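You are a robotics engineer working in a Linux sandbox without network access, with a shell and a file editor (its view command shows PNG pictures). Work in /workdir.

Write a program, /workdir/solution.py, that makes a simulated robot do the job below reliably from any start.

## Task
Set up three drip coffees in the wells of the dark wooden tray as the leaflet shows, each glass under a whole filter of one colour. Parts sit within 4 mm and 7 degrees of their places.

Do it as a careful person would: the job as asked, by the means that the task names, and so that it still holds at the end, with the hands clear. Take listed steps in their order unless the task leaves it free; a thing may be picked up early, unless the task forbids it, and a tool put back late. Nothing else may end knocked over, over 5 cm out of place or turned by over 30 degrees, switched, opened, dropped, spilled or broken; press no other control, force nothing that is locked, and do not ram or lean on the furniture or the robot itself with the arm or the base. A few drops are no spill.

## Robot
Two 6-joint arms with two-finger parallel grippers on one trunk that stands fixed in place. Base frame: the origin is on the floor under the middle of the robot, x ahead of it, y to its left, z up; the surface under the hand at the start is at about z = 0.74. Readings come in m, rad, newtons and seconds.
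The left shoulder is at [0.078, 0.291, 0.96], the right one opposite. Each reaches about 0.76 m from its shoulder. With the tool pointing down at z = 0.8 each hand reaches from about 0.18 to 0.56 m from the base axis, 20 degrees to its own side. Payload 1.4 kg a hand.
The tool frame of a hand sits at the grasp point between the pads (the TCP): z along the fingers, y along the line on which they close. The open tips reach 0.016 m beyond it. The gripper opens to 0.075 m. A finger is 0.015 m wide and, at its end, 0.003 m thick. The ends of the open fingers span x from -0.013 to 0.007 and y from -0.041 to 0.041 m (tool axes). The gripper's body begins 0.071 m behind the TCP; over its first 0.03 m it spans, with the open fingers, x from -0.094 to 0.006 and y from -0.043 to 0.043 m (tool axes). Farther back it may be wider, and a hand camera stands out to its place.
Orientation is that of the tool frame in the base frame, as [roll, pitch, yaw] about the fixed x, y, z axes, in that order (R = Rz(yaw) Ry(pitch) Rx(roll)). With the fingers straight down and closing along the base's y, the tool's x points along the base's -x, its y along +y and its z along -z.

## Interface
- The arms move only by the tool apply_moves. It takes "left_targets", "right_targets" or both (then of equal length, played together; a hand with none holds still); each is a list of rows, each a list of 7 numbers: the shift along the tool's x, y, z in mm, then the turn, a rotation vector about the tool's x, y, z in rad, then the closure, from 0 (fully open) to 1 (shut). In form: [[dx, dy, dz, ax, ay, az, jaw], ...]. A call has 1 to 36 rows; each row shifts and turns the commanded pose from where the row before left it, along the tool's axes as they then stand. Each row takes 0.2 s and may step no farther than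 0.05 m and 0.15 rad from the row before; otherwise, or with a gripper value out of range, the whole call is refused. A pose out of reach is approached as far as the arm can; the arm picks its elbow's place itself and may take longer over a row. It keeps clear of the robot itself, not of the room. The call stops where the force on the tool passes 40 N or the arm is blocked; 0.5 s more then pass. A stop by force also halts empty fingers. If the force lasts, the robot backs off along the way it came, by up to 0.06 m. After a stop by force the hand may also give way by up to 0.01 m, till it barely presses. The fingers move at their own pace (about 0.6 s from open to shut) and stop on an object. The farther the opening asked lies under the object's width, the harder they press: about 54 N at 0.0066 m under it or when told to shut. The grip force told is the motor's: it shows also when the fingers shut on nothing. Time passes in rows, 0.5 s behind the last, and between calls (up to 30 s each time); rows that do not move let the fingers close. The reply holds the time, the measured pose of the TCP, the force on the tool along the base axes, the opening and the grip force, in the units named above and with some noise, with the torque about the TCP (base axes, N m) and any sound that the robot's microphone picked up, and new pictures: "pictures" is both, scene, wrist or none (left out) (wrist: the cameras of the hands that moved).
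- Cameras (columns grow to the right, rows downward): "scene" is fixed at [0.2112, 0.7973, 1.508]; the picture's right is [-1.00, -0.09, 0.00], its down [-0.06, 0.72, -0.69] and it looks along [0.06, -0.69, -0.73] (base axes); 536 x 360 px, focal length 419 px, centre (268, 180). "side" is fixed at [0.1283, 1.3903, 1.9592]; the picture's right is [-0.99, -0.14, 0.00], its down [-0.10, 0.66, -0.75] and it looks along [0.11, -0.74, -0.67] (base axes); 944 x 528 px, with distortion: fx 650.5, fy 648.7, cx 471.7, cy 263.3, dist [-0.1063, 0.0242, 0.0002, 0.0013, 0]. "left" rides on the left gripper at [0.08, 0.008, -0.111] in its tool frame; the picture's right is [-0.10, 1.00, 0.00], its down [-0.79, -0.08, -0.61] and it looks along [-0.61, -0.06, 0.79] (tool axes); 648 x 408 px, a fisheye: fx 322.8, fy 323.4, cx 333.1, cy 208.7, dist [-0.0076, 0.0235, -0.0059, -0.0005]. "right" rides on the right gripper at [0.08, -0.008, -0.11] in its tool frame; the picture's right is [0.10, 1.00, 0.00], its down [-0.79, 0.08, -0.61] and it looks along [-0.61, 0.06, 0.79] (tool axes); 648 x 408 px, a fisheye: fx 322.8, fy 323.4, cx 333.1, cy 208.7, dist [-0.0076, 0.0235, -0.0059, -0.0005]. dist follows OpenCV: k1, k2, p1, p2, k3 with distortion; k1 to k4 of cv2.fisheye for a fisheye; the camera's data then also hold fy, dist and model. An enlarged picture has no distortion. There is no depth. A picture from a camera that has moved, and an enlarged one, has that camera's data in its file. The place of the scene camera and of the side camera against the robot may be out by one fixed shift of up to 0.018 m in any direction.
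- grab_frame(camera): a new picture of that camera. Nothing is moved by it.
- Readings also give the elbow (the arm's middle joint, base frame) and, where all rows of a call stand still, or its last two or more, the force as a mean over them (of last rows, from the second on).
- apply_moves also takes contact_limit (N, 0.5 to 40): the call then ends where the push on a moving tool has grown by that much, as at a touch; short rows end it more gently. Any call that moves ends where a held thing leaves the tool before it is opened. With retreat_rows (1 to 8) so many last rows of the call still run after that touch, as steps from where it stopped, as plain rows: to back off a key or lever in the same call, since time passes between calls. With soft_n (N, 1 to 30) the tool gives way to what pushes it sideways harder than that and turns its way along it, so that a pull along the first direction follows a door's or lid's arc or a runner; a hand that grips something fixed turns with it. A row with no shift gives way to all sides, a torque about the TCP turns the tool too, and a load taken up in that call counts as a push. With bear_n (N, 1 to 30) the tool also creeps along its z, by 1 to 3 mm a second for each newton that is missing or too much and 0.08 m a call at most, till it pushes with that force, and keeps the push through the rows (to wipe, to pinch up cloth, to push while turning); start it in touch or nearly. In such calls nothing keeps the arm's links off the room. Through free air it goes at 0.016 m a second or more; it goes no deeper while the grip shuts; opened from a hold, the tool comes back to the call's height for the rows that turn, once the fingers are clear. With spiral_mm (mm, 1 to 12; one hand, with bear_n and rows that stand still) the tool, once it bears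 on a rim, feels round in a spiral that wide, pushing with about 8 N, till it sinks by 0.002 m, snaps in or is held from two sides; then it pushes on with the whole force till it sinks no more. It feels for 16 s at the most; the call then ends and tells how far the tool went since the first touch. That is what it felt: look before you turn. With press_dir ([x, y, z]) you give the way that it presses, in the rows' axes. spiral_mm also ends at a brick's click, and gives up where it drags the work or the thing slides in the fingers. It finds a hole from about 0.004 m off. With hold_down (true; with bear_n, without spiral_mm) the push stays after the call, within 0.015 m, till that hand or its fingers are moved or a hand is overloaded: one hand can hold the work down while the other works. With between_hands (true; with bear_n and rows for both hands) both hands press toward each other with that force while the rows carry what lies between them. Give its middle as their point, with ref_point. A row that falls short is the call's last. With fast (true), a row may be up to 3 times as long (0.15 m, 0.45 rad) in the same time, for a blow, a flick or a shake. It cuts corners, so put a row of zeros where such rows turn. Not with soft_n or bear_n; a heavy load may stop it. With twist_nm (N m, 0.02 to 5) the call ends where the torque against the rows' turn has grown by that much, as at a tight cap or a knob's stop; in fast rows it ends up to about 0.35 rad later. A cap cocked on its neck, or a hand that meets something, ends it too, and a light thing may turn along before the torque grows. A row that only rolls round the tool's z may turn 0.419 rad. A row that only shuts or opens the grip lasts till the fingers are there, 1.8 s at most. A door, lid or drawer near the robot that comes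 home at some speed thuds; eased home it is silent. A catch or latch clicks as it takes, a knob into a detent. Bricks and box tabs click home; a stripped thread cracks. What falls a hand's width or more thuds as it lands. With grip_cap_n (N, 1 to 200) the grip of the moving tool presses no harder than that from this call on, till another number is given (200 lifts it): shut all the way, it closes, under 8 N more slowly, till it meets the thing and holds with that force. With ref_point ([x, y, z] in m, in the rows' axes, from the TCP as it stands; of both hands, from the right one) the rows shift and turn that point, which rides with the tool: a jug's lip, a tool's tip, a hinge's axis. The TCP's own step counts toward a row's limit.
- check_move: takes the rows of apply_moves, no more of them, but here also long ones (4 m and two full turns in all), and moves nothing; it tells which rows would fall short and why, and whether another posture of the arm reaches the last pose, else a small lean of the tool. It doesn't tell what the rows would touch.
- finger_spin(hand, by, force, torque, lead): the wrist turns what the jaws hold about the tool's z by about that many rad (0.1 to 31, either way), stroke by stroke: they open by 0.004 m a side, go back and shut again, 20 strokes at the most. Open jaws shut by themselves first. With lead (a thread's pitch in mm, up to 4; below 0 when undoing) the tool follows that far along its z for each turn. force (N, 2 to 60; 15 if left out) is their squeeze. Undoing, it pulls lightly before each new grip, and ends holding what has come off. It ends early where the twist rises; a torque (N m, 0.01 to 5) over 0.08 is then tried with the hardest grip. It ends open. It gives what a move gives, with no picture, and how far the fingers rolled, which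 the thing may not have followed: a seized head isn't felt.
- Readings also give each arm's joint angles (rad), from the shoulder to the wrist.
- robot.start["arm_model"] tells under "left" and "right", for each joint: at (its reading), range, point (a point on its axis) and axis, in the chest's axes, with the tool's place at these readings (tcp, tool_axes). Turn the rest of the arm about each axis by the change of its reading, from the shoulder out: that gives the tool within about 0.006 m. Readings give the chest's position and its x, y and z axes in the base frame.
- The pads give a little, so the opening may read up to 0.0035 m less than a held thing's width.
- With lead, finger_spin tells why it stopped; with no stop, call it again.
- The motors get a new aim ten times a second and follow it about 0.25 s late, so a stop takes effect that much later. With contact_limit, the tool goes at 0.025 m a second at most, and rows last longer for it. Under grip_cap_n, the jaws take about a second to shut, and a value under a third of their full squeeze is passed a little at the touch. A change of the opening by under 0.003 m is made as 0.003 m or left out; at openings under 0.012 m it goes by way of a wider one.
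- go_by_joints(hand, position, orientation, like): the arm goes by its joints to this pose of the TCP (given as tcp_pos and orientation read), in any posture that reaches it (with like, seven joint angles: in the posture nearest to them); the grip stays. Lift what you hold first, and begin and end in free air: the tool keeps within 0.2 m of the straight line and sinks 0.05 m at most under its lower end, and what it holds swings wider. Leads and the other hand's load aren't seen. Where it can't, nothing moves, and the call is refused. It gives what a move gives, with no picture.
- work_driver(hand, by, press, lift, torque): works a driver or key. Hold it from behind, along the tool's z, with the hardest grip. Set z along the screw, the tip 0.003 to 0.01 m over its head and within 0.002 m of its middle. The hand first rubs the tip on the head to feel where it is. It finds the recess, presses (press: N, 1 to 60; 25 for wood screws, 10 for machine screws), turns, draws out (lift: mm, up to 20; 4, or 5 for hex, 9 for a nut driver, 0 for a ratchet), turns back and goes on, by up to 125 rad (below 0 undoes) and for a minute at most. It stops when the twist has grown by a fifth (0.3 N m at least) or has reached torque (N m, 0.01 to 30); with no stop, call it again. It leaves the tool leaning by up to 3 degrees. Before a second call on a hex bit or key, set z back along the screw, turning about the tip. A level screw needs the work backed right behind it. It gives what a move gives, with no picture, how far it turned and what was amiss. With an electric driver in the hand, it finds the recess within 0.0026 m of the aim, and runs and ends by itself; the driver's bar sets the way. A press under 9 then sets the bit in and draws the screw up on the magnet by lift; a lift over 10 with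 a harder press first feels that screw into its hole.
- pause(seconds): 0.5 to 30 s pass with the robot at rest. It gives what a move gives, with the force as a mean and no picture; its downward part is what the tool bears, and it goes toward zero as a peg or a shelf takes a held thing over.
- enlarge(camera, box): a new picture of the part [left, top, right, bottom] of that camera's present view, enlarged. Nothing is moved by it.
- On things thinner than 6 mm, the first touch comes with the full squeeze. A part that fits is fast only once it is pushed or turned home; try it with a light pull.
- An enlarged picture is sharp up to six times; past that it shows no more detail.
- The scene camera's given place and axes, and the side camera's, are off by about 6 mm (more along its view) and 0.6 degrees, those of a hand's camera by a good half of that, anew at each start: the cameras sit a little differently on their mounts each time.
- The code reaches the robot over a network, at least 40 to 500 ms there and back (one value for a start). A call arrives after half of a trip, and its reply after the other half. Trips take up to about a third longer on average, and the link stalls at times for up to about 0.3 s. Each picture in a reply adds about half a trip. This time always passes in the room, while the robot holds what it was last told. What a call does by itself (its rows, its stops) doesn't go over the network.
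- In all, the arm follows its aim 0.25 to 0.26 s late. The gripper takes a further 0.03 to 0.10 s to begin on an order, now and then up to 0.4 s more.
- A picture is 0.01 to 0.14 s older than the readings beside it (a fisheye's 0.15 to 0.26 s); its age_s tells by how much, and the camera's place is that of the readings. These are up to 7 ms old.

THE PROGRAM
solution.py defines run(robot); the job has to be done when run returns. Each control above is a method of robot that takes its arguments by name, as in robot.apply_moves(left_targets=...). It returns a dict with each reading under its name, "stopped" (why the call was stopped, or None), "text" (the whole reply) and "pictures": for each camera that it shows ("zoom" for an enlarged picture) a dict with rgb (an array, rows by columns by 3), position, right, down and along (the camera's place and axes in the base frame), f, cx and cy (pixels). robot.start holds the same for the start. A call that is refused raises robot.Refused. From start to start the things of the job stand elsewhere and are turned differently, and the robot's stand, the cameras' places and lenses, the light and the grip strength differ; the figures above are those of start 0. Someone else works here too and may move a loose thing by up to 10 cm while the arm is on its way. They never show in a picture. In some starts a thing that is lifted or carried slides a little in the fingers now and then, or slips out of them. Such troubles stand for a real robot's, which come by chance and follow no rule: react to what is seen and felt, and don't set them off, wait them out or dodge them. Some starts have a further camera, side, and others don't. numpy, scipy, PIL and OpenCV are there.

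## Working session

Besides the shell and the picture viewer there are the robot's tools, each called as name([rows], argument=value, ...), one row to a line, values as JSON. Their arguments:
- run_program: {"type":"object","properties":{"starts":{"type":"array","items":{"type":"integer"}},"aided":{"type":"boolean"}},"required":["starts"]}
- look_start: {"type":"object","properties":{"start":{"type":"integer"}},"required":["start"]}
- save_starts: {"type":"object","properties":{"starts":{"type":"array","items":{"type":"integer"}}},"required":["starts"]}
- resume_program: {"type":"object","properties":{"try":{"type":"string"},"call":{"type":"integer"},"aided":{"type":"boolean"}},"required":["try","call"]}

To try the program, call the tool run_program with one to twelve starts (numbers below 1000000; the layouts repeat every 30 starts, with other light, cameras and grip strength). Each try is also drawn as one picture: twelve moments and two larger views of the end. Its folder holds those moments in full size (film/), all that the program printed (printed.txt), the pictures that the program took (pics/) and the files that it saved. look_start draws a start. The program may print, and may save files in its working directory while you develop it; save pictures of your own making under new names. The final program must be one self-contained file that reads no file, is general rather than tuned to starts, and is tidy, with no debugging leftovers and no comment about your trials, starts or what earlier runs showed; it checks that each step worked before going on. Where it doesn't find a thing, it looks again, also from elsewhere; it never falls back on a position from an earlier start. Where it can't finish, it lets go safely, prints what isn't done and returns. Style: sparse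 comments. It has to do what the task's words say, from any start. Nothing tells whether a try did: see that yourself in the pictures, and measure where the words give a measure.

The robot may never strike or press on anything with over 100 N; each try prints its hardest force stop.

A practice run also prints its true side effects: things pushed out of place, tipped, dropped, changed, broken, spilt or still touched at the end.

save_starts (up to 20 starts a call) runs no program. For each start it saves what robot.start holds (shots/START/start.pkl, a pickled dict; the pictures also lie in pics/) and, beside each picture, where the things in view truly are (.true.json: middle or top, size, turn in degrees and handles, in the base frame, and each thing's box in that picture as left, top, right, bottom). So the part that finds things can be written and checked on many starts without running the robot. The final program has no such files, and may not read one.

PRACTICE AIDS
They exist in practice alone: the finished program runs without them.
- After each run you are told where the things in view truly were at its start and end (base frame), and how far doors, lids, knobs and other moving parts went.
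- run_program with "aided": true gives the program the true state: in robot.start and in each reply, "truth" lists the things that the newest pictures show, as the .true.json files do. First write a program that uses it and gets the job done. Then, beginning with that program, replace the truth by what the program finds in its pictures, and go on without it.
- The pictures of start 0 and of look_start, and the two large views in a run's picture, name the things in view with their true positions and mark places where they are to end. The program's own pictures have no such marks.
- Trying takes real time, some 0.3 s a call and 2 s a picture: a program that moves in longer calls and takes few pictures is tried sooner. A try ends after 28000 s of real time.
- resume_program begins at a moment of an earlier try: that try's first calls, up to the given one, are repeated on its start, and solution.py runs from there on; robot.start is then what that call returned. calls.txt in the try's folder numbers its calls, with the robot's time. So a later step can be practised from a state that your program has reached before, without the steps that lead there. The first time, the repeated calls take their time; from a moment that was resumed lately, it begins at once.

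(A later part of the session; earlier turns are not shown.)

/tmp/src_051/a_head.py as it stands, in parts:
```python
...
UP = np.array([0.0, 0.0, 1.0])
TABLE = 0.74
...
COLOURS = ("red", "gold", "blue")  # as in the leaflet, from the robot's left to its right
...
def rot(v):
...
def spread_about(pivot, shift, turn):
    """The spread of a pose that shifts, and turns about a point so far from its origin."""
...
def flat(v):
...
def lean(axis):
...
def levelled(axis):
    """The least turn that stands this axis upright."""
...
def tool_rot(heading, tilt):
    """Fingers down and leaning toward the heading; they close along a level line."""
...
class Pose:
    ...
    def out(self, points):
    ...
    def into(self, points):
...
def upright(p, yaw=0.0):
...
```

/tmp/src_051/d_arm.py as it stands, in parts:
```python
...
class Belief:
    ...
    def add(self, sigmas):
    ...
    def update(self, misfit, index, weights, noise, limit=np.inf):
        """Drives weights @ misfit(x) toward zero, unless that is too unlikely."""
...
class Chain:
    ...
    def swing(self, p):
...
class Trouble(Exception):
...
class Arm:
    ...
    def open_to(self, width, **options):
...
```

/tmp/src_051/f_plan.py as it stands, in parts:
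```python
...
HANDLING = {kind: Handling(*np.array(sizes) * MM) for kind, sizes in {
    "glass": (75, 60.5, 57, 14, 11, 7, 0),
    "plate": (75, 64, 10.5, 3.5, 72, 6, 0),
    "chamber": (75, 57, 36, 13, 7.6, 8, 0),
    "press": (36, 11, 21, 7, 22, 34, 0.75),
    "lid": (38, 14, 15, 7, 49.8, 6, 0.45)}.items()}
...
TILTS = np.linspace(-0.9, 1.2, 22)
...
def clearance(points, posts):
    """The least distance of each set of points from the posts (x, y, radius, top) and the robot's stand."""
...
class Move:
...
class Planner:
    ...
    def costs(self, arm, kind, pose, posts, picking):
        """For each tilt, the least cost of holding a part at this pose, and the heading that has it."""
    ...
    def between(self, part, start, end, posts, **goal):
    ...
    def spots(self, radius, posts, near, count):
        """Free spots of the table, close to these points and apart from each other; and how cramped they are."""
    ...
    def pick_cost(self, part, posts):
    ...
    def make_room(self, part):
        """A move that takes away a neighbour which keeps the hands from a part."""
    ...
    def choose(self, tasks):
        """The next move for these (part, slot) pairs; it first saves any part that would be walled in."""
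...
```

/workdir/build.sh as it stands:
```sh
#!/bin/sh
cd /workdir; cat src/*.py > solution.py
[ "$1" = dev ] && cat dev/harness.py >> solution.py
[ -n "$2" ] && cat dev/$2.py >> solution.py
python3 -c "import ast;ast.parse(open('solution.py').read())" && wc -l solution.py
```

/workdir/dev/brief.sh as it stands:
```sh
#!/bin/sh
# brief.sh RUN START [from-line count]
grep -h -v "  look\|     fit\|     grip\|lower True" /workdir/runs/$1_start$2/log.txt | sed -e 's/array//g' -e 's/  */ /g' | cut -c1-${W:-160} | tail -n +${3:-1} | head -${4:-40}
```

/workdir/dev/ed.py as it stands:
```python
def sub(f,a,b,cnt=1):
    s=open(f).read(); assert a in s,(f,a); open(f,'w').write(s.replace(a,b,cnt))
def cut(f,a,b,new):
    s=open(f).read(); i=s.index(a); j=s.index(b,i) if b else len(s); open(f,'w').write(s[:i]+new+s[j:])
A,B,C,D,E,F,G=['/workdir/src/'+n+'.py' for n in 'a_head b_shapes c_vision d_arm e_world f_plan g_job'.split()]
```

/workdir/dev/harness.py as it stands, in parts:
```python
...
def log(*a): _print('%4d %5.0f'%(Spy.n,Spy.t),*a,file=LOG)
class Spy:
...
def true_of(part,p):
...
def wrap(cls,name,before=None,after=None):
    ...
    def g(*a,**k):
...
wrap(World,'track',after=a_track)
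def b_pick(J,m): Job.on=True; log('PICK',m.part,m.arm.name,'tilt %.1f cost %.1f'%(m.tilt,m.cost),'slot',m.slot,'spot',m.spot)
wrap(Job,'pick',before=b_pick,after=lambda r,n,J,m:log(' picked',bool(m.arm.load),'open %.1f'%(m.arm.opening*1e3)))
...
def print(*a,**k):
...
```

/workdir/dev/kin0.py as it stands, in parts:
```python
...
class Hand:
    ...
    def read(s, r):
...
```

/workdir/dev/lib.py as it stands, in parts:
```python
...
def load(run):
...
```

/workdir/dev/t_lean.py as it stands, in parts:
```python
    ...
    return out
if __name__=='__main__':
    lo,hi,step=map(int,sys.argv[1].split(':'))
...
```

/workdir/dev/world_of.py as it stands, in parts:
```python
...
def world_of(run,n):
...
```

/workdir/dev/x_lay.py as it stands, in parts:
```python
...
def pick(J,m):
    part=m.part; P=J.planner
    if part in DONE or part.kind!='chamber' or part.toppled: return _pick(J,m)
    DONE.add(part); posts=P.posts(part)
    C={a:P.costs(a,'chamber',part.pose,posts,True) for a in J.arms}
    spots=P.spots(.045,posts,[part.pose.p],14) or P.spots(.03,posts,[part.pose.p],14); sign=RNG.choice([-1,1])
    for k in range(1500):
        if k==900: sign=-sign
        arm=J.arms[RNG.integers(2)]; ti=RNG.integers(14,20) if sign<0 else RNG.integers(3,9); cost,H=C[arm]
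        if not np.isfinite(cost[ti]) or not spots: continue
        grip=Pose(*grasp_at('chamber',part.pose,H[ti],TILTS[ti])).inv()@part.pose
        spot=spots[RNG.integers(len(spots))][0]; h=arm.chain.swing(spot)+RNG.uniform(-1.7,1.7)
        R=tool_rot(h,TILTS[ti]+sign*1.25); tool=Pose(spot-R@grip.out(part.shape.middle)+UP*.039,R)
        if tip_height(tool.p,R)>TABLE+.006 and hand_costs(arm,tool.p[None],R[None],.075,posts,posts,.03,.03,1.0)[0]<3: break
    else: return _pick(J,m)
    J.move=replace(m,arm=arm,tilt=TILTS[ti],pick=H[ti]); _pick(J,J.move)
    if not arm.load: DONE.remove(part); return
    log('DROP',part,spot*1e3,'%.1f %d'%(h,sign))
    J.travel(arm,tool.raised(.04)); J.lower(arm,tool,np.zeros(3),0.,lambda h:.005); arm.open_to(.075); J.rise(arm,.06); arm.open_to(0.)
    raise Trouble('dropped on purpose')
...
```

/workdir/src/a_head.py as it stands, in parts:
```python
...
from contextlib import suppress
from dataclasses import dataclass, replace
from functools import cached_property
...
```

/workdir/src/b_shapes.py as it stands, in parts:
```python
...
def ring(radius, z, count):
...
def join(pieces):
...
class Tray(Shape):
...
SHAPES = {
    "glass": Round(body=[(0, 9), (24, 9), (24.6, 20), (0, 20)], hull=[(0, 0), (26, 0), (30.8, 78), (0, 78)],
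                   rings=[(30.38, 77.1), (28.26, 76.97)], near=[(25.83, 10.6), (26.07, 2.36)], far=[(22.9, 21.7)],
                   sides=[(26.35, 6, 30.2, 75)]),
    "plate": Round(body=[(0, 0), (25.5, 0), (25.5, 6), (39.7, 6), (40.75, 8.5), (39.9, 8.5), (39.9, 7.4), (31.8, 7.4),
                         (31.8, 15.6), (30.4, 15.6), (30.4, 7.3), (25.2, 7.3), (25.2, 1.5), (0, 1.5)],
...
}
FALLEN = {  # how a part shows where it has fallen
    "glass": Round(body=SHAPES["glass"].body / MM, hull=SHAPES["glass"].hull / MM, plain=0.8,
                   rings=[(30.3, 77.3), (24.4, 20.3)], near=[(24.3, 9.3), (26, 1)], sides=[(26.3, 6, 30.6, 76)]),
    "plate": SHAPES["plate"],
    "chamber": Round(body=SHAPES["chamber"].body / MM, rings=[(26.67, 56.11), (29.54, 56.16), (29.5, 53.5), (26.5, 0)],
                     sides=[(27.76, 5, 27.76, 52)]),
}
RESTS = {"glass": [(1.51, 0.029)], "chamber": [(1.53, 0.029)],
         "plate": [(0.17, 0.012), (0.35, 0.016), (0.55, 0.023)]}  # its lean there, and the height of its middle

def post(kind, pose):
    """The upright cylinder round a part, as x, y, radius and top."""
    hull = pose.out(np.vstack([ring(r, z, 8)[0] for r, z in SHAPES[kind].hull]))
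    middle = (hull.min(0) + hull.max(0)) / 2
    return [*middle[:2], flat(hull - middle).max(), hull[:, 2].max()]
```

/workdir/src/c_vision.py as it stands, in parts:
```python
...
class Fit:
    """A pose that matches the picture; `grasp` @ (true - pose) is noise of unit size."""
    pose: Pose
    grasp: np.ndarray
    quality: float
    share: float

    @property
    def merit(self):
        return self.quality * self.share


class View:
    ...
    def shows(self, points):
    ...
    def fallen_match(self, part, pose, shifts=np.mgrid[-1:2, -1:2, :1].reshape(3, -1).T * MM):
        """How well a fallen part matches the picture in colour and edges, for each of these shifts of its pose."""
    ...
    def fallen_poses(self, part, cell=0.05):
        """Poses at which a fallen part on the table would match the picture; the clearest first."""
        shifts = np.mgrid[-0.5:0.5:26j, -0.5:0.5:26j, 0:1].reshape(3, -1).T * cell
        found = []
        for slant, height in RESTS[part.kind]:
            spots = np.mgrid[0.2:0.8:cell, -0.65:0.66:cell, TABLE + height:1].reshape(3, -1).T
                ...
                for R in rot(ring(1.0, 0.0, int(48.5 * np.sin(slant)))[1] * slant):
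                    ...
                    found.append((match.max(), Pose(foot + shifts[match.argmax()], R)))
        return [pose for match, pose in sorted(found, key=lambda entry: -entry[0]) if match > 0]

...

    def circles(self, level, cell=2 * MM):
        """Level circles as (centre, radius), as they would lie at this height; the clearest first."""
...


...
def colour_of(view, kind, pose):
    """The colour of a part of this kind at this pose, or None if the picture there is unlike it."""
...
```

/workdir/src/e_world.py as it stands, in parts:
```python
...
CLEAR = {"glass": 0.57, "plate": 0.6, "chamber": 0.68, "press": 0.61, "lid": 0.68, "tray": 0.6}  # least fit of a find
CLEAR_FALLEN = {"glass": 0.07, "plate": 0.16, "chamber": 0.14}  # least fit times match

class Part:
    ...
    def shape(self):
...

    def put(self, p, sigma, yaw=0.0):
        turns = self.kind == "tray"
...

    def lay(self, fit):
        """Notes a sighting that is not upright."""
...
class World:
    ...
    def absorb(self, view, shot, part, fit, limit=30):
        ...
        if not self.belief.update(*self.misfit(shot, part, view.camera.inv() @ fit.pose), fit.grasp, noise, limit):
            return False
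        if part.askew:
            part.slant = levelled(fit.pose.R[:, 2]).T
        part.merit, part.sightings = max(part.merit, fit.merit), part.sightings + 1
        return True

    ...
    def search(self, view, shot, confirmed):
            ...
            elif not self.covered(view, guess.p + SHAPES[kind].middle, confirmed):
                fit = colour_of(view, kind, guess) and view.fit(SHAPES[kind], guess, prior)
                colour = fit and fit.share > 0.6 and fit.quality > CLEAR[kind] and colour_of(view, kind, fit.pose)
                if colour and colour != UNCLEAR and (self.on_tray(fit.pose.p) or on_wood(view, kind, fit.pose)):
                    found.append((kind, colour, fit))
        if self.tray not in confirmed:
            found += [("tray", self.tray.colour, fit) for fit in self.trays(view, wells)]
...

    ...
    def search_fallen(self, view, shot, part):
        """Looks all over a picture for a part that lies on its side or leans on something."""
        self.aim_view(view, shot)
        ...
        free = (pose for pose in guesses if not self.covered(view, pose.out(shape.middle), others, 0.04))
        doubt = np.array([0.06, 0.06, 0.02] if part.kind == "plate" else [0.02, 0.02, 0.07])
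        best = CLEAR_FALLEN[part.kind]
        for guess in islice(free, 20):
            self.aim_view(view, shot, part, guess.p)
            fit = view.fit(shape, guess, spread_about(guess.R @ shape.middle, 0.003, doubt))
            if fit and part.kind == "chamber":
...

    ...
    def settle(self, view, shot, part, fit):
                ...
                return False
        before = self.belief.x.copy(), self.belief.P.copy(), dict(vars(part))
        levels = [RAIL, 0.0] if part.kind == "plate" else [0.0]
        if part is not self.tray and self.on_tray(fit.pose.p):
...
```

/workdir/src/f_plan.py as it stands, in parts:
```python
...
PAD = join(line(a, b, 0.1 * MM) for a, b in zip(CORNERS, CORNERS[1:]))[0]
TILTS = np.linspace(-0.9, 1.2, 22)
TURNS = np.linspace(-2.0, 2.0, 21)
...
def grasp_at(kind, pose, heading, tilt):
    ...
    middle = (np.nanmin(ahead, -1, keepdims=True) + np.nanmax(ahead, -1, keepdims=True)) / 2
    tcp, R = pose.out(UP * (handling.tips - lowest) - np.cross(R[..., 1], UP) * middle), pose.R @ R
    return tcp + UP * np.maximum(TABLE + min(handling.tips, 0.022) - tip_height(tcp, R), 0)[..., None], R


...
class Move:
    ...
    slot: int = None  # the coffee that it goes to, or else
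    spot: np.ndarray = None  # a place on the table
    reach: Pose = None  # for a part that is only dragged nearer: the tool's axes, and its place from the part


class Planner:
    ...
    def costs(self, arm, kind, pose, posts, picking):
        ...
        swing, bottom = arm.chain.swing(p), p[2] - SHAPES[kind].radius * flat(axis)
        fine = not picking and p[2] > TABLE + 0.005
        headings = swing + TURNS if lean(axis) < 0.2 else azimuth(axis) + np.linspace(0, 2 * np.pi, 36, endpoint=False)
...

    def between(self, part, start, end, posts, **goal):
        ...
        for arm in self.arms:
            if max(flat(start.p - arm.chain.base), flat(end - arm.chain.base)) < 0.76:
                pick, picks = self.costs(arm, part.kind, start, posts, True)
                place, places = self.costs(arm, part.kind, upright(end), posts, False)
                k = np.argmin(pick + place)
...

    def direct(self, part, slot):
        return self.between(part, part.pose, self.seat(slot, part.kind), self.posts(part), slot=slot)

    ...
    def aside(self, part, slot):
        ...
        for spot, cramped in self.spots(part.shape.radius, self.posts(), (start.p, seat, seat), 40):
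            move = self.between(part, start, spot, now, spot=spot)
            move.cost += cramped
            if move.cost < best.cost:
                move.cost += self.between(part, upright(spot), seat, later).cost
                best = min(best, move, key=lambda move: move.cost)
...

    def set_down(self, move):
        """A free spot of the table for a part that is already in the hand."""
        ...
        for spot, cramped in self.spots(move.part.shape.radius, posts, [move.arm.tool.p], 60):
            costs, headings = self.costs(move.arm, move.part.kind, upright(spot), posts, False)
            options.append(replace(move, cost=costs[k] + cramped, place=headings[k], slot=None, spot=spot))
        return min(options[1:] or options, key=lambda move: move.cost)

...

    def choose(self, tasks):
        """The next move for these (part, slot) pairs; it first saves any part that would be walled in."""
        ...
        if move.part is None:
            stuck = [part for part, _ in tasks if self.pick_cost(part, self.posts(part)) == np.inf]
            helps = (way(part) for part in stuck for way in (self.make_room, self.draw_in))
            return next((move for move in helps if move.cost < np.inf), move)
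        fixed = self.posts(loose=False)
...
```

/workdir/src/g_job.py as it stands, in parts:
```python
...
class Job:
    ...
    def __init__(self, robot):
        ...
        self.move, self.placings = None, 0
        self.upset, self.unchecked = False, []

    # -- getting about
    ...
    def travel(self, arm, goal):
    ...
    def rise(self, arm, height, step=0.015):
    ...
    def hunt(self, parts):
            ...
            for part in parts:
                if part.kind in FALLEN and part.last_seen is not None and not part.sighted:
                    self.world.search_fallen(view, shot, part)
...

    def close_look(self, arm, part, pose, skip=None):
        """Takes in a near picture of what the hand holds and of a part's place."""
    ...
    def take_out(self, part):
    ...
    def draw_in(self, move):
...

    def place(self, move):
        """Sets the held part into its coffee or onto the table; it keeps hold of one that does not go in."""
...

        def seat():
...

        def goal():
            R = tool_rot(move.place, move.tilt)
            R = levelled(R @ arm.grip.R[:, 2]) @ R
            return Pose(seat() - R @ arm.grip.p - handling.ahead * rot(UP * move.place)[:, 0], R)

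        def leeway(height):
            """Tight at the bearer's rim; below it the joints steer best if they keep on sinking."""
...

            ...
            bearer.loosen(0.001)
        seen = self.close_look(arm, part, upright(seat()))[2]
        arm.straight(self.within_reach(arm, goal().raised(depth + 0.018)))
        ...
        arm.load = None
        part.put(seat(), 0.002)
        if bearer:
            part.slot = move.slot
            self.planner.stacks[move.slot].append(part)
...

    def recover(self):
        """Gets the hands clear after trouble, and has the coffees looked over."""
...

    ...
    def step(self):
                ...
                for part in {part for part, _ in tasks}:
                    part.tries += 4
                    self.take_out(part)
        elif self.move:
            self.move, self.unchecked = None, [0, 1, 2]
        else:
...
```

```bash
cd /workdir/dev && python3 - <<'X'
from ed import *
sub(B,'''    "plate": SHAPES["plate"],
''','')
sub(B,'FALLEN = {  # how a part shows where it has fallen','FALLEN = {  # how the tall parts show on their side')
cut(B,'RESTS = {','def post(','''

''')
cut(C,'        found = []\n        for slant, height','        return [pose for match','''        spots, found = np.mgrid[0.2:0.8:cell, -0.65:0.66:cell, TABLE + 0.029:1].reshape(3, -1).T, []
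        for spot in spots[self.shows(spots) & (np.linalg.norm(spots - self.camera.p, axis=1) < 0.42)]:
            for R in rot(ring(1.0, 0.0, 48)[1] * 1.52):
                foot = spot - R @ FALLEN[part.kind].middle
                match = self.fallen_match(part, Pose(foot, R), shifts)
                found.append((match.max(), Pose(foot + shifts[match.argmax()], R)))
''')
sub(C,'''    def circles(self''','''    def leaning_fit(self, shape, fit, prior):
        """The best fit about an upright one, for a part that may lean on something."""
        for _ in range(2):
            wide = prior + spread_about(fit.pose.R @ shape.middle, 0.002, np.array([0.13, 0.13, 0]))
            fit = max(fit, self.fit(shape, fit.pose, wide) or fit, key=lambda fit: fit.quality)
        return fit

    def circles(self''')
sub(E,'CLEAR_FALLEN = {"glass": 0.07, "plate": 0.16, "chamber": 0.14}','CLEAR_FALLEN = {"glass": 0.07, "chamber": 0.14}')
sub(E,'''    def put(self''','''    @property
    def astray(self):
        return self.last_seen is not None and not self.sighted

    def put(self''')
sub(E,'''                fit = colour_of(view, kind, guess) and view.fit(SHAPES[kind], guess, prior)
''','''                fit = colour_of(view, kind, guess) and view.fit(SHAPES[kind], guess, prior)
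                if fit and any(part.astray for part in self.parts if part.kind == kind):
                    other = view.leaning_fit(SHAPES[kind], fit, prior)
                    fit = other if 0.1 < lean(other.pose.R[:, 2]) < 0.5 and other.quality > CLEAR[kind] + 0.12 else fit
''')
sub(E,'a part that lies on its side or leans on something."""','a part that lies on its side."""')
sub(E,'''        doubt = np.array([0.06, 0.06, 0.02] if part.kind == "plate" else [0.02, 0.02, 0.07])
''','')
sub(E,'0.003, doubt))','0.003, np.array([0.02, 0.02, 0.07])))')
sub(E,'''        before = self.belief.x.copy(), self.belief.P.copy(), dict(vars(part))
''','''        if part.astray and lean(fit.pose.R[:, 2]) > 0.1:
            part.lay(fit)
            return True
        before = self.belief.x.copy(), self.belief.P.copy(), dict(vars(part))
''')
sub(G,'if part.kind in FALLEN and part.last_seen is not None and not part.sighted:','if part.kind in FALLEN and part.astray:')
sub(D,'''    @property
    def empty(self):
        return self.opening < 0.002
''','''    @property
    def empty(self):
        return self.opening < 0.4 * HANDLING[self.load.kind].width
''')
X
sed -n '/^FALLEN/,/^def post/p' ../src/b_shapes.py; sed -n '/def fallen_poses/,/def reversed_fit/p' ../src/c_vision.py; grep -n "RESTS\|\.empty" ../src/*.py
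cat > x_lean.py <<'X'

# ---- practice only: drop parts over the tray's edge on purpose, to try the recovery
_pick=Job.pick; DONE=set(); RNG=np.random.default_rng(int(time.time()*1e3)%2**31)
def pick(J,m):
    part=m.part; P=J.planner
    _pick(J,m); arm=m.arm
    if part in DONE or part.kind=='glass' or not arm.load: return
    DONE.add(part)
    if RNG.random()<.45: return
    posts=P.posts()[14:]; tray=J.world.tray.pose; r=part.shape.radius; k=np.argmin(np.abs(TILTS-m.tilt))
    for _ in range(200):
        o=r*RNG.uniform(.1,.8); sx,sy=RNG.choice([-1,1],2)
        spot=tray.out(np.array([RNG.uniform(-.17,.17),sy*(.055+o),0]) if RNG.random()<.6 else np.array([sx*(.18+o),RNG.uniform(-.05,.05),0]))
        if clearance(spot[None]-UP,posts)<r+.004: continue
        pose=upright(spot+UP*RNG.uniform(.03,.09)); c,H=P.costs(arm,part.kind,pose,P.posts(),True)
        if c[k]<4: break
    else: return
    log('DROP',part,pose.p*1e3)
    R=tool_rot(H[k],m.tilt); tool=Pose(pose.p-R@arm.grip.p,R)
    J.travel(arm,tool); arm.open_to(HANDLING[part.kind].opening); J.rise(arm,.06); arm.open_to(0.)
    raise Trouble('dropped on purpose')
Job.pick=pick
def a_hunt(r,n,J,ps):
    for p in ps:
        t=true_of(p,p.pose.p); log('  truth',p,t and (t[0]*1e3,t[1]),'est lean %.0f'%np.degrees(lean(p.pose.R[:,2])))
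wrap(Job,'hunt',after=a_hunt)
X
cd ..; ./build.sh dev
```

```text
FALLEN = {  # how the tall parts show on their side
    "glass": Round(body=SHAPES["glass"].body / MM, hull=SHAPES["glass"].hull / MM, plain=0.8,
                   rings=[(30.3, 77.3), (24.4, 20.3)], near=[(24.3, 9.3), (26, 1)], sides=[(26.3, 6, 30.6, 76)]),
    "chamber": Round(body=SHAPES["chamber"].body / MM, rings=[(26.67, 56.11), (29.54, 56.16), (29.5, 53.5), (26.5, 0)],
                     sides=[(27.76, 5, 27.76, 52)]),
}


def post(kind, pose):
    def fallen_poses(self, part, cell=0.05):
        """Poses at which a fallen part on the table would match the picture; the clearest first."""
        shifts = np.mgrid[-0.5:0.5:26j, -0.5:0.5:26j, 0:1].reshape(3, -1).T * cell
        spots, found = np.mgrid[0.2:0.8:cell, -0.65:0.66:cell, TABLE + 0.029:1].reshape(3, -1).T, []
        for spot in spots[self.shows(spots) & (np.linalg.norm(spots - self.camera.p, axis=1) < 0.42)]:
            for R in rot(ring(1.0, 0.0, 48)[1] * 1.52):
                foot = spot - R @ FALLEN[part.kind].middle
                match = self.fallen_match(part, Pose(foot, R), shifts)
                found.append((match.max(), Pose(foot + shifts[match.argmax()], R)))
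        return [pose for match, pose in sorted(found, key=lambda entry: -entry[0]) if match > 0]

    def reversed_fit(self, shape, pose):
../src/g_job.py:206:        if arm.empty:
../src/g_job.py:352:                if arm.empty:
1921 solution.py
```

run_program(starts=[1301], aided=true)

```text
start 1301: the program ran to its end; ended at 957 s after 748 calls; force stops 0; side effects: none; picture: runs/055_start1301/film.png
truly, at the start (base frame, m): coffee tray middle [0.43, -0.05, 0.749], turned -90.0 degrees; coffee glass middle [0.577, 0.063, 0.779], turned -102.0 degrees; red filter plate middle [0.417, 0.385, 0.772], turned -79.0 degrees; red filter chamber middle [0.526, -0.318, 0.768], turned -6.0 degrees; red filter press middle [0.234, -0.25, 0.756], turned 52.0 degrees; red filter lid middle [0.321, -0.509, 0.754], turned -32.0 degrees; coffee glass middle [0.403, 0.201, 0.779], turned 57.0 degrees; gold filter plate middle [0.534, 0.407, 0.772], turned -79.0 degrees; gold filter chamber middle [0.623, -0.448, 0.768], turned -6.0 degrees; gold filter press middle [0.558, -0.182, 0.756], turned -96.0 degrees; gold filter lid middle [0.3, -0.372, 0.754], turned 37.0 degrees; coffee glass middle [0.551, 0.237, 0.779], turned -36.0 degrees; blue filter plate middle [0.299, 0.363, 0.772], turned -79.0 degrees; blue filter chamber middle [0.632, -0.258, 0.768], turned 101.0 degrees; blue filter press middle [0.277, -0.147, 0.756], turned 65.0 degrees; blue filter lid middle [0.452, -0.485, 0.754], turned -82.0 degrees
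truly, at the end (base frame, m): coffee tray middle [0.43, -0.05, 0.749], turned -90.0 degrees; coffee glass middle [0.43, -0.165, 0.79], turned -129.0 degrees; red filter plate middle [0.43, 0.065, 0.831], turned -124.0 degrees; red filter chamber middle [0.43, 0.067, 0.859], turned 41.0 degrees; red filter press middle [0.43, 0.067, 0.869], turned 13.0 degrees; red filter lid middle [0.43, 0.068, 0.895], turned 63.0 degrees; coffee glass middle [0.43, 0.064, 0.79], turned 40.0 degrees; gold filter plate middle [0.431, -0.051, 0.831], turned -135.0 degrees; gold filter chamber middle [0.431, -0.05, 0.859], turned 44.0 degrees; gold filter press middle [0.432, -0.05, 0.869], turned -132.0 degrees; gold filter lid middle [0.43, -0.049, 0.895], turned 122.0 degrees; coffee glass middle [0.431, -0.051, 0.79], turned -72.0 degrees; blue filter plate middle [0.43, -0.165, 0.831], turned 167.0 degrees; blue filter chamber middle [0.614, -0.173, 0.769], turned 8.0 degrees; blue filter press middle [0.277, -0.147, 0.756], turned 65.0 degrees; blue filter lid middle [0.452, -0.485, 0.754], turned -82.0 degrees
Trouble: the right arm stopped: stopped in row 6 (right hand): the held thing left the tool; the commanded pose is now the measured one
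Not in place: blue chamber, blue press, blue lid
VERDICT ['blue chamber d184 t88 z0.732', 'blue press d154 t0 z0.740', 'blue lid d321 t0 z0.740'] worst 320.8
calls 747 sim 957.1 real 773
```

```bash
cd /workdir && W=190 sh dev/brief.sh 055 1301 18 50
```

```text
 254 323 PICK gold plate left tilt 0.4 cost 0.2 slot 1 spot None
 273 345 picked True open 63.6
 299 373 placed gold plate truth (([431.0, -52.0, 823.0]), 0) true rel [ 0.0 -1.0 72.0] est rel [ 0.1 -0.6 72.1]
 299 373 PICK blue plate left tilt 0.6 cost 2.3 slot 2 spot None
 318 396 picked True open 63.2
 347 429 placed blue plate truth (([ 430.0, -165.0, 823.0]), 0) true rel [ 0.0 0.0 72.0] est rel [-0.2 -0.5 72.1]
 347 429 PICK red chamber right tilt 0.4 cost 0.5 slot 0 spot None
 377 470 picked True open 57.8
 404 500 placed red chamber truth (([430.0, 66.0, 831.0]), 0) true rel [0.0 1.0 8.0] est rel [0.1 1.3 7.7]
 404 500 PICK blue chamber right tilt 0.5 cost 0.5 slot 2 spot None
 432 533 picked True open 57.8
 433 536 STOPPED stopped in row 6 (right hand): the held thing left the tool; the commanded pose is now the measured one
 433 536 PRINT Trouble: the right arm stopped: stopped in row 6 (right hand): the held thing left the tool; the commanded pose is now the measured one
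 433 536 RECOVER
 447 561 HUNT blue chamber
 451 572 TOPPLED? blue chamber [ 596.6 -178.8 765.8] az 91 lean 89 merit 0.68 true (([ 595.0, -180.0]), 88)
 457 585 hunted 10 ('blue chamber', np.True_, ([ 597.0, -206.6, 765.4]))
 457 585 PICK gold chamber right tilt 0.5 cost 0.6 slot 1 spot None
 483 615 picked True open 57.5
 512 647 placed gold chamber truth (([430.0, -50.0, 831.0]), 0) true rel [-1.0 2.0 8.0] est rel [-0.3 0.9 7.9]
 512 647 HUNT blue chamber
 515 656 TOPPLED? blue chamber [ 597.3 -177.4 765.0] az 93 lean 84 merit 0.67 true (([ 595.0, -180.0]), 88)
 521 669 hunted 9 ('blue chamber', np.True_, ([ 596.5, -207.0, 765.5]))
 521 669 HUNT blue chamber
 524 677 TOPPLED? blue chamber [ 597.6 -177.3 765.0] az 93 lean 84 merit 0.68 true (([ 595.0, -180.0]), 88)
 530 690 hunted 9 ('blue chamber', np.True_, ([ 597.1, -206.5, 764.7]))
 530 690 PICK gold press right tilt 0.4 cost 0.6 slot 1 spot None
 558 729 picked True open 10.5
 591 762 placed gold press truth (([432.0, -50.0, 853.0]), 0) true rel [ 0.0 0.0 22.0] est rel [-0.6 -0.1 21.9]
 591 762 PICK red press right tilt 0.5 cost 2.5 slot 0 spot None
 614 789 picked True open 10.9
 651 828 placed red press truth (([430.0, 67.0, 853.0]), 0) true rel [ 0.0 0.0 22.0] est rel [ 0.4 -0.6 22.0]
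 651 828 PICK gold lid right tilt 0.3 cost 0.2 slot 1 spot None
 670 852 picked True open 13.6
 694 880 placed gold lid truth (([430.0, -49.0, 881.0]), 0) true rel [-1.0 1.0 50.0] est rel [-1.0 0.3 50.1]
 694 880 PICK red lid right tilt 0.5 cost 0.6 slot 0 spot None
 712 903 picked True open 13.9
 736 931 placed red lid truth (([430.0, 68.0, 881.0]), 0) true rel [ 0.0 1.0 50.0] est rel [-0.5 0.7 49.9]
 747 957 PRINT Not in place: blue chamber, blue press, blue lid
 747 957 PRINT VERDICT ['blue chamber d184 t88 z0.732', 'blue press d154 t0 z0.740', 'blue lid d321 t0 z0.740'] worst 320.8
 747 957 PRINT calls 747 sim 957.1 real 773
```

View /workdir/runs/055_start1301/film.png

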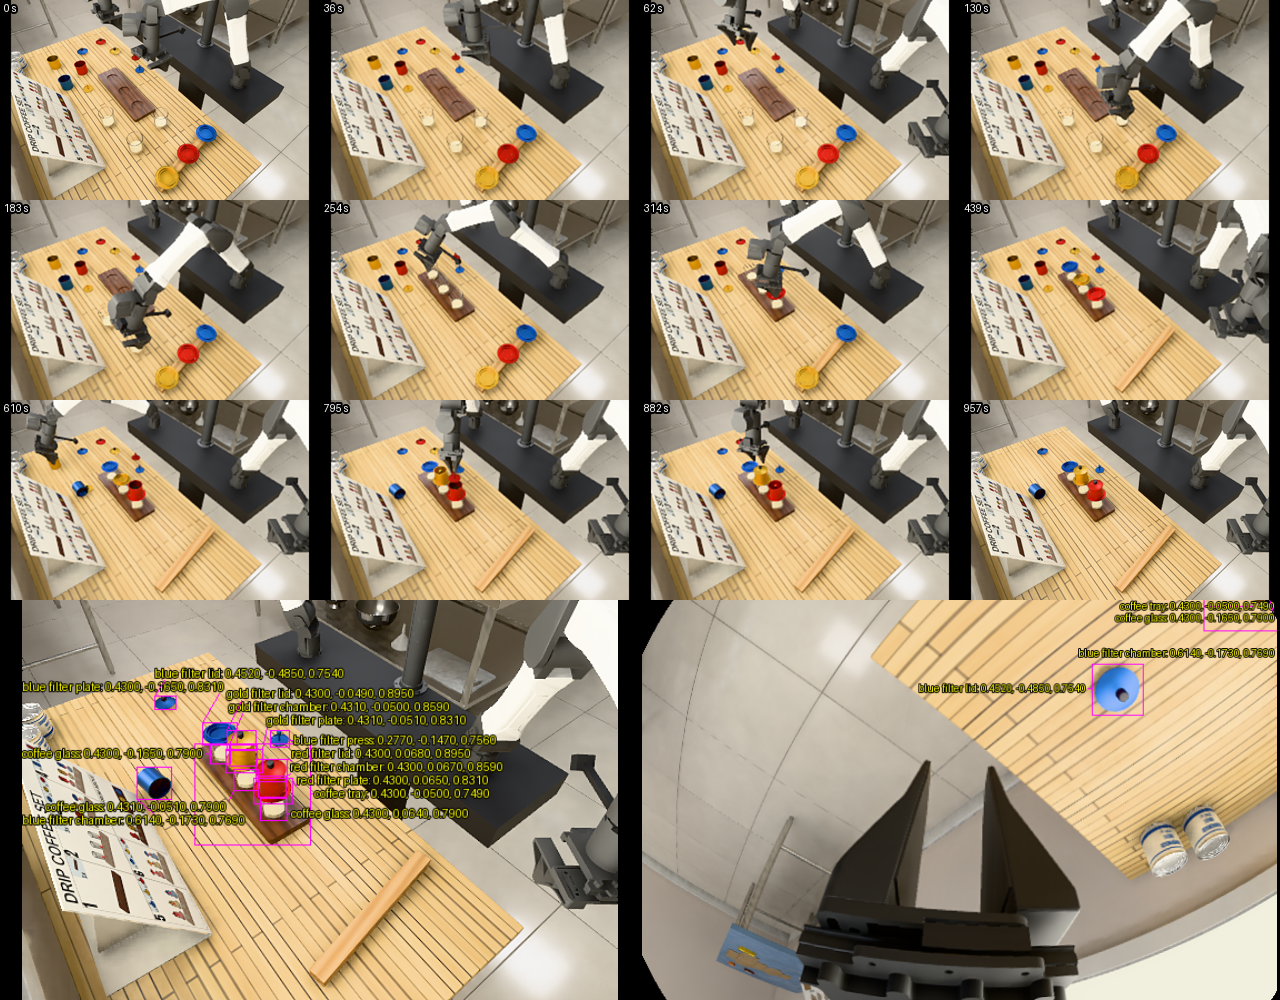

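```bash
cd /workdir/dev && cat > t_right.py <<'E'
from world_of import *
import multiprocessing as mp
def one(a):
    run,n,seed=a; W,P,arms=world_of(run,n); rng=np.random.default_rng(seed); out=[]
    part=[p for p in W.parts if p.kind=='chamber' and p.slot is None][0]; slot=COLOURS.index(part.colour); p0=part.pose.p.copy()
    for _ in range(6):
        while 1:
            c=p0+rng.random()*(P.seat(slot,'chamber')-p0)+rng.normal(size=3)*.05; c[2]=TABLE+.029; az=rng.uniform(-np.pi,np.pi)
            T=W.tray.pose.into(c); posts=P.posts(part)[14:]
            if (np.abs(T[:2])>Tray.half+.03).any() and clearance(c[None]-UP,posts)>.028 and c[0]>.23: break
        R=rot(np.array([-np.sin(az),np.cos(az),0])*1.535); part.lay(Fit(Pose(c-R@part.shape.middle,R),None,1,1)); part.sightings=3
        m=P.choose([(part,slot)]); pc=P.pick_cost(part,P.posts(part)); arm=min(arms,key=lambda a:flat(c-a.chain.base))
        how='none' if m.part is None else 'other' if m.part is not part else 'direct' if m.slot is not None else 'lay' if getattr(m,'rest',None) is not None else 'aside'
        out.append((how,m.cost,pc,flat(c-arm.chain.base),np.degrees((az-arm.chain.swing(c)+np.pi)%(2*np.pi)-np.pi)))
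    return out
if __name__=='__main__':
    J=[]
    for k,run in enumerate(['054.1299','054.1268','054.1312','054.1313','055.1301','053.1302','053.1307','053.1310','053.1311']):
        n=[int(l.split()[0]) for l in open('/workdir/runs/%s_start%s/log.txt'%tuple(run.split('.'))) if 'PICK' in l and 'chamber' in l][0]; J.append((run,n,k))
    with mp.Pool(2) as P: R=sum(P.map(one,J),[])
    import collections; print(collections.Counter(r[0] for r in R))
    for r in sorted(R):
        if r[0] not in('direct','aside'): print('%s cost %.1f pick %.1f r %.2f az %.0f'%r)
E
time python3 t_right.py
```

```text
Counter({'none': 27, 'aside': 24, 'other': 3})
none cost inf pick 1.0 r 0.41 az -45
none cost inf pick inf r 0.21 az 150
none cost inf pick inf r 0.26 az 178
none cost inf pick inf r 0.31 az -140
none cost inf pick inf r 0.32 az 26
none cost inf pick inf r 0.32 az -126
none cost inf pick inf r 0.32 az 171
none cost inf pick inf r 0.36 az -26
none cost inf pick inf r 0.37 az -52
none cost inf pick inf r 0.45 az -50
none cost inf pick inf r 0.46 az 68
none cost inf pick inf r 0.47 az -17
none cost inf pick inf r 0.47 az 103
none cost inf pick inf r 0.47 az 83
none cost inf pick inf r 0.48 az -50
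none cost inf pick inf r 0.48 az 92
none cost inf pick inf r 0.52 az -157
none cost inf pick inf r 0.53 az -109
none cost inf pick inf r 0.55 az -95
none cost inf pick inf r 0.57 az -116
none cost inf pick inf r 0.59 az -147
none cost inf pick inf r 0.59 az 37
none cost inf pick inf r 0.60 az -166
none cost inf pick inf r 0.61 az -4
none cost inf pick inf r 0.62 az -111
none cost inf pick inf r 0.63 az 83
none cost inf pick inf r 0.66 az 92
other cost 0.5 pick inf r 0.29 az -97
other cost 1.1 pick inf r 0.34 az -32
other cost 1.4 pick inf r 0.35 az 165
real	1m36.939s
user	2m40.502s
sys	0m23.918s
```

```bash
cd /workdir/dev && python3 - <<'X'
s=open('t_right.py').read()
s=s.replace("""        m=P.choose([(part,slot)]);""","""        keep=W.belief.x.copy(),[dict(vars(p)) for p in W.parts],[list(t) for t in P.stacks]
        if LATE:
            for p in W.parts:
                if p.slot is None and p.colour!=part.colour: k=COLOURS.index(p.colour); p.put(P.seat(k,p.kind),.001); p.slot=k; P.stacks[k].append(p)
        m=P.choose([(part,slot)]);""").replace("""    return out""","""        W.belief.x=keep[0]; [vars(p).update(d) for p,d in zip(W.parts,keep[1])]; P.stacks=keep[2]
    return out""").replace("def one(a)","LATE=len(sys.argv)>1\ndef one(a)")
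open('t_right.py','w').write(s)
X
time python3 t_right.py late
```

```text
Counter({'none': 28, 'aside': 26})
none cost inf pick 1.0 r 0.41 az -45
none cost inf pick inf r 0.21 az 150
none cost inf pick inf r 0.26 az 178
none cost inf pick inf r 0.31 az -140
none cost inf pick inf r 0.32 az 26
none cost inf pick inf r 0.32 az -126
none cost inf pick inf r 0.32 az 171
none cost inf pick inf r 0.36 az -26
none cost inf pick inf r 0.37 az -52
none cost inf pick inf r 0.45 az -50
none cost inf pick inf r 0.46 az 68
none cost inf pick inf r 0.47 az -17
none cost inf pick inf r 0.47 az 103
none cost inf pick inf r 0.47 az 83
none cost inf pick inf r 0.48 az -50
none cost inf pick inf r 0.48 az 92
none cost inf pick inf r 0.52 az -157
none cost inf pick inf r 0.53 az -109
none cost inf pick inf r 0.55 az -95
none cost inf pick inf r 0.57 az -116
none cost inf pick inf r 0.59 az -147
none cost inf pick inf r 0.59 az 37
none cost inf pick inf r 0.60 az -166
none cost inf pick inf r 0.61 az -155
none cost inf pick inf r 0.61 az -4
none cost inf pick inf r 0.62 az -111
none cost inf pick inf r 0.63 az 83
none cost inf pick inf r 0.66 az 92
real	1m58.357s
user	3m14.358s
sys	0m29.845s
```

```bash
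cd /workdir/dev && cat > t_map.py <<'E'
from world_of import *
W,P,arms=world_of('055.1301',404); part=[p for p in W.parts if p.kind=='chamber'][0]; far=np.array([[5,5,.01,0]]); P.wall=lambda *a:1.0
arm=arms[1]
import builtins
T0=TILTS
import lib
print('upright place',[ '%.1f'%t for t,c in zip(TILTS,P.costs(arm,'chamber',upright([.4,-.3,TABLE]),far,False)[0]) if c<np.inf])
for r in (.25,.35,.42,.48,.54,.6):
    row=[]
    for az in range(0,181,20):
        c=np.r_[arm.chain.base[:2]+[r,0],TABLE+.029]; a=np.radians(az); R=rot(np.array([-np.sin(a),np.cos(a),0])*1.535)
        cost=P.costs(arm,'chamber',Pose(c-R@part.shape.middle,R),far,True)[0]; ok=TILTS[cost<np.inf]
        row.append('%-14s'%(''.join('%s%.1f..%.1f'%(' ',g.min(),g.max()) for g in (ok[ok<0],ok[ok>=0]) if len(g)).replace('0.','.').replace('..',':')))
    print(r,'|'.join(row))
E
python3 t_map.py; python3 -c "
from world_of import *
W,P,arms=world_of('055.1301',404); print(np.degrees(arms[1].chain.low),np.degrees(arms[1].chain.high),arms[1].chain.links,arms[1].chain.wrist)"
```

```text
upright place ['-0.9', '-0.8', '-0.7', '-0.6', '-0.5', '-0.4', '-0.3', '-0.2', '-0.1', '0.0', '0.1', '0.2', '0.3', '0.4', '0.5', '0.6', '0.7', '0.8', '0.9', '1.0', '1.1']
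0.25  .9:1.2       | .9:1.2       | .8:1.2       | .8:1.2       | .8:1.2       | -.9:-.7 .8:1.2| -.9:-.5 .9:1.2|              |              |              
0.35  1.2:1.2      | 1.1:1.2      | 1:.1.2       | .9:1.2       | -.9:-.9 .8:1.2| -.9:-.5 .8:1.2| -.9:-.5 .8:1.2| -.9:-.5      | -.9:-.5      | -.9:-.5      
0.42               |              | 1.2:1.2      | 1:.1.2       | .8:1.2       | -.9:-.5 .8:1.2| -.9:-.5 .8:1.2| -.9:-.5      | -.9:-.5      | -.9:-.5      
0.48               |              |              |              | .9:1.2       | -.9:-.5 .8:1.2| -.9:-.5 .8:1.2| -.9:-.5      | -.9:-.5      | -.9:-.5      
0.54               |              |              |              |              | -.9:-.5 .9:1.2| -.9:-.5 .8:1.2| -.9:-.5      | -.9:-.5      | -.9:-.5      
0.6               |              |              |              |              |              | -.9:-.5 .8:1.2| -.9:-.5      | -.9:-.5      | -.9:-.5      
[-148.01  -88.01  -11.72  -74.26  -88.   -118.  ] [172.99 117.99 161.28 101.74  88.   118.  ] [0.26 0.25 0.07] [-0.04  0.   -0.17]
```

```bash
cd /workdir && rm -rf /tmp/src_055 && cp -r src /tmp/src_055 && cd dev && python3 - <<'X'
from ed import *
sub(A,'from dataclasses import dataclass, replace','from dataclasses import dataclass, field, replace')
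sub(B,'''}


def post(''','''}
LYING = rot(ring(1.0, 0.0, 48)[1] * 1.52)


def resting(kind, spot, slant):
    """The pose of a part that stands or lies with its middle over this spot of the table."""
    middle = SHAPES[kind].middle
    return Pose(spot + (middle if slant[2, 2] > 0.5 else UP * 0.029) - slant @ middle, slant)


def post(''')
cut(C,'        spots, found = np.mgrid','        return [pose for match','''        spots, found = np.mgrid[0.2:0.8:cell, -0.65:0.66:cell, TABLE:1].reshape(3, -1).T, []
        middles = spots + UP * 0.03
        for spot in spots[self.shows(middles) & (np.linalg.norm(middles - self.camera.p, axis=1) < 0.42)]:
            for pose in (resting(part.kind, spot, slant) for slant in LYING):
                match = self.fallen_match(part, pose, shifts)
                found.append((match.max(), Pose(pose.p + shifts[match.argmax()], pose.R)))
''')
sub(F,'TILTS = np.linspace(-0.9, 1.2, 22)','''TILTS = np.r_[-2.3:-1.3:6j, -0.9:1.2:22j, 1.3:2.3:6j]  # the outer ones go across the waist of a lying part''')
sub(F,'''    tcp, R = pose.out(UP * (handling.tips - lowest) - np.cross(R[..., 1], UP) * middle), pose.R @ R
''','''    tcp = UP * (handling.tips - lowest) - np.cross(R[..., 1], UP) * middle
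    tcp = np.where(np.abs(tilt)[..., None] < 1.25, tcp, SHAPES[kind].middle - 0.008 * R[..., 2])
    tcp, R = pose.out(tcp), pose.R @ R
''')
sub(F,'''    spot: np.ndarray = None  # a place on the table
''','''    spot: np.ndarray = None  # a place on the table, and its slant there
    slant: np.ndarray = field(default_factory=lambda: np.eye(3))
''')
sub(F,'fine = not picking and p[2] > TABLE + 0.005','fine = not picking and bottom > TABLE + 0.005')
sub(F,'flat(end - arm.chain.base)','flat(end.p - arm.chain.base)')
sub(F,'self.costs(arm, part.kind, upright(end), posts, False)','self.costs(arm, part.kind, end, posts, False)')
sub(F,'part.pose, self.seat(slot, part.kind), self.posts(part), slot=slot)','part.pose, upright(self.seat(slot, part.kind)), self.posts(part), slot=slot)')
sub(F,'self.between(part, start, spot, now, spot=spot)','self.between(part, start, upright(spot), now, spot=spot)')
sub(F,'self.between(part, upright(spot), seat, later)','self.between(part, upright(spot), upright(seat), later)')
sub(F,'''    def set_down(''','''    def turn_round(self, part):
        """A move that lays a fallen part down in such a way that a hand can stand it up."""
        posts, best = self.posts(part), Move(np.inf)
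        for spot, cramped in self.spots(0.04, posts, [part.pose.p], 10):
            for rest in (resting(part.kind, spot, slant) for slant in LYING[::6]):
                move = self.between(part, part.pose, rest, posts, spot=rest.p, slant=rest.R)
                move.cost += cramped
                if move.cost < best.cost:
                    move.cost += self.between(part, rest, upright(spot), posts).cost
                    best = min(best, move, key=lambda move: move.cost)
        return best

    def set_down(''')
sub(F,'''            costs, headings = self.costs(move.arm, move.part.kind, upright(spot), posts, False)
            options.append(replace(move, cost=costs[k] + cramped, place=headings[k], slot=None, spot=spot))''','''            rest = resting(move.part.kind, spot, move.slant)
            costs, headings = self.costs(move.arm, move.part.kind, rest, posts, False)
            options.append(replace(move, cost=costs[k] + cramped, place=headings[k], slot=None, spot=rest.p))''')
sub(F,'''    def choose(''','''    def remedy(self, part):
        """A move that helps with a part which no hand can take toward its coffee."""
        if self.pick_cost(part, self.posts(part)) < np.inf:
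            return self.turn_round(part) if part.toppled else Move(np.inf)
        move = self.make_room(part)
        return move if move.part else self.draw_in(part)

    def choose(''')
sub(F,'''            stuck = [part for part, _ in tasks if self.pick_cost(part, self.posts(part)) == np.inf]
            helps = (way(part) for part in stuck for way in (self.make_room, self.draw_in))
            return next((move for move in helps if move.cost < np.inf), move)''','''            remedies = (self.remedy(part) for part, _ in tasks)
            return next((move for move in remedies if move.cost < np.inf), move)''')
sub(G,'R = levelled(R @ arm.grip.R[:, 2]) @ R','R = move.slant @ levelled(R @ arm.grip.R[:, 2]) @ R')
s=open(G).read(); a=s.index('    def place('); b=s.index('    def recover(')
body=s[a:b].replace('self.close_look(arm, part, upright(seat()))[2]','look()').replace('self.close_look(arm, part, upright(seat()))','look()').replace('''        def leeway(''','''        def look():
            return self.close_look(arm, part, Pose(seat(), move.slant))[2]

        def leeway(''').replace('''        part.put(seat(), 0.002)
''','''        part.put(seat(), 0.002)
        part.slant = move.slant
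''')
open(G,'w').write(s[:a]+body+s[b:])
sub(G,'''                    part.tries += 4
                    self.take_out(part)
''','''                    part.tries += 4
                    if part.tries < self.TRIES:
                        self.take_out(part)
''')
sub(G,'''        else:
            return False
        return True
''','''        elif not self.retried:
            self.retried = True  # what is left may be easier now that the rest is out of the way
            for part in self.world.parts:
                part.tries = min(part.tries, self.TRIES // 2)
        else:
            return False
        return True
''')
sub(G,'self.upset, self.unchecked = False, []\n','self.upset, self.unchecked, self.retried = False, [], False\n')
X
sed -i "s/'lay' if getattr(m,'rest',None) is not None/'lay' if m.slant[2,2]<.5/; s/not in('direct','aside')/not in('direct','aside')/" t_right.py; time python3 t_right.py
```

```text
Counter({'aside': 24, 'lay': 19, 'none': 7, 'other': 4})
lay cost 3.2 pick 0.5 r 0.45 az -50
lay cost 3.3 pick 0.5 r 0.41 az -45
lay cost 3.3 pick 0.7 r 0.37 az -52
lay cost 3.5 pick 0.5 r 0.47 az -17
lay cost 3.5 pick 1.2 r 0.32 az 26
lay cost 3.6 pick 1.0 r 0.46 az 68
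lay cost 3.7 pick 0.9 r 0.35 az 165
lay cost 3.8 pick 1.1 r 0.31 az -140
lay cost 4.2 pick 0.3 r 0.26 az 178
lay cost 4.6 pick 1.2 r 0.59 az 37
lay cost 4.7 pick 1.9 r 0.52 az -157
lay cost 4.9 pick 2.8 r 0.32 az -126
lay cost 5.0 pick 1.5 r 0.47 az 103
lay cost 5.1 pick 1.8 r 0.48 az 92
lay cost 5.9 pick 2.6 r 0.36 az -26
lay cost 6.2 pick 3.5 r 0.47 az 83
lay cost 6.4 pick 3.8 r 0.61 az -4
lay cost 7.2 pick 3.2 r 0.21 az 150
lay cost 7.3 pick 4.1 r 0.55 az -95
none cost inf pick inf r 0.53 az -109
none cost inf pick inf r 0.57 az -116
none cost inf pick inf r 0.59 az -147
none cost inf pick inf r 0.60 az -166
none cost inf pick inf r 0.62 az -111
none cost inf pick inf r 0.63 az 83
none cost inf pick inf r 0.66 az 92
other cost 0.5 pick inf r 0.29 az -97
other cost 0.7 pick inf r 0.32 az 171
other cost 1.1 pick inf r 0.34 az -32
other cost 2.7 pick inf r 0.48 az -50
real	3m39.545s
user	6m8.373s
sys	0m49.106s
```

```bash
cd /workdir && sed -i 's/RNG.integers(14,20) if sign<0 else RNG.integers(3,9)/RNG.integers(20,26) if sign<0 else RNG.integers(9,15)/; s/sign=RNG.choice(\[-1,1\])/sign=RNG.choice([-1,-1,-1,1])/; s/RNG.uniform(-1.7,1.7)/RNG.uniform(-1.2,1.2)/' dev/x_lay.py && sed -i "s/'slot',m.slot,'spot',m.spot)/'slot',m.slot,'spot',m.spot is not None and m.spot*1e3,'LAY' if m.slant[2,2]<.5 else '')/" dev/harness.py && cat dev/x_topple.py && ./build.sh dev x_lay
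```

```text
# ---- practice only: knock parts over on purpose, to try the righting
_place=Job.place; DONE=set(); RNG=np.random.default_rng(int(time.time()))
def place(J,m):
    part,arm=m.part,m.arm
    if part in DONE or part.kind!="glass" or part.toppled: return _place(J,m)
    DONE.add(part); posts=J.planner.posts()
    spots=J.planner.spots(.055,posts,[arm.tool.p],12) or J.planner.spots(.04,posts,[arm.tool.p],12)
    if not spots: return _place(J,m)
    for k in range(600):
        spot=spots[RNG.integers(len(spots))][0]; h=arm.chain.swing(spot)+RNG.uniform(-1.7,1.7); d=RNG.choice([-1,1])*RNG.uniform(.95,1.1)*(1.35 if part.kind=='chamber' else 1)
        R=tool_rot(h,m.tilt+d); tool=Pose(spot-R@arm.grip.out(part.shape.middle)+UP*(.055 if part.kind=='glass' else .075),R)
        if np.isfinite(hand_costs(arm,tool.p[None],R[None],.075,posts,posts,.03,.03,1.0)[0]): break
    else: return _place(J,m)
    log('DROP',part,spot,'%.1f %.1f'%(h,d))
    J.travel(arm,tool.raised(.04)); arm.straight(tool); arm.open_to(.075); J.rise(arm,.06); arm.open_to(0.)
    raise Trouble('dropped on purpose')
Job.place=place
_tasks=Job.tasks
def tasks(J):
    T=_tasks(J)
    if T and T[0][0].kind=='plate': T=[t for t in T if t[1]==1]
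    if T and T[0][0].kind=='press': T=[]
    return T or ([(p,1) for p in J.world.parts if p.kind=='chamber' and p.colour=='gold' and p.slot is None and p.tries<9] if len(J.planner.stacks[1])==2 else [])
Job.tasks=tasks
1987 solution.py
```

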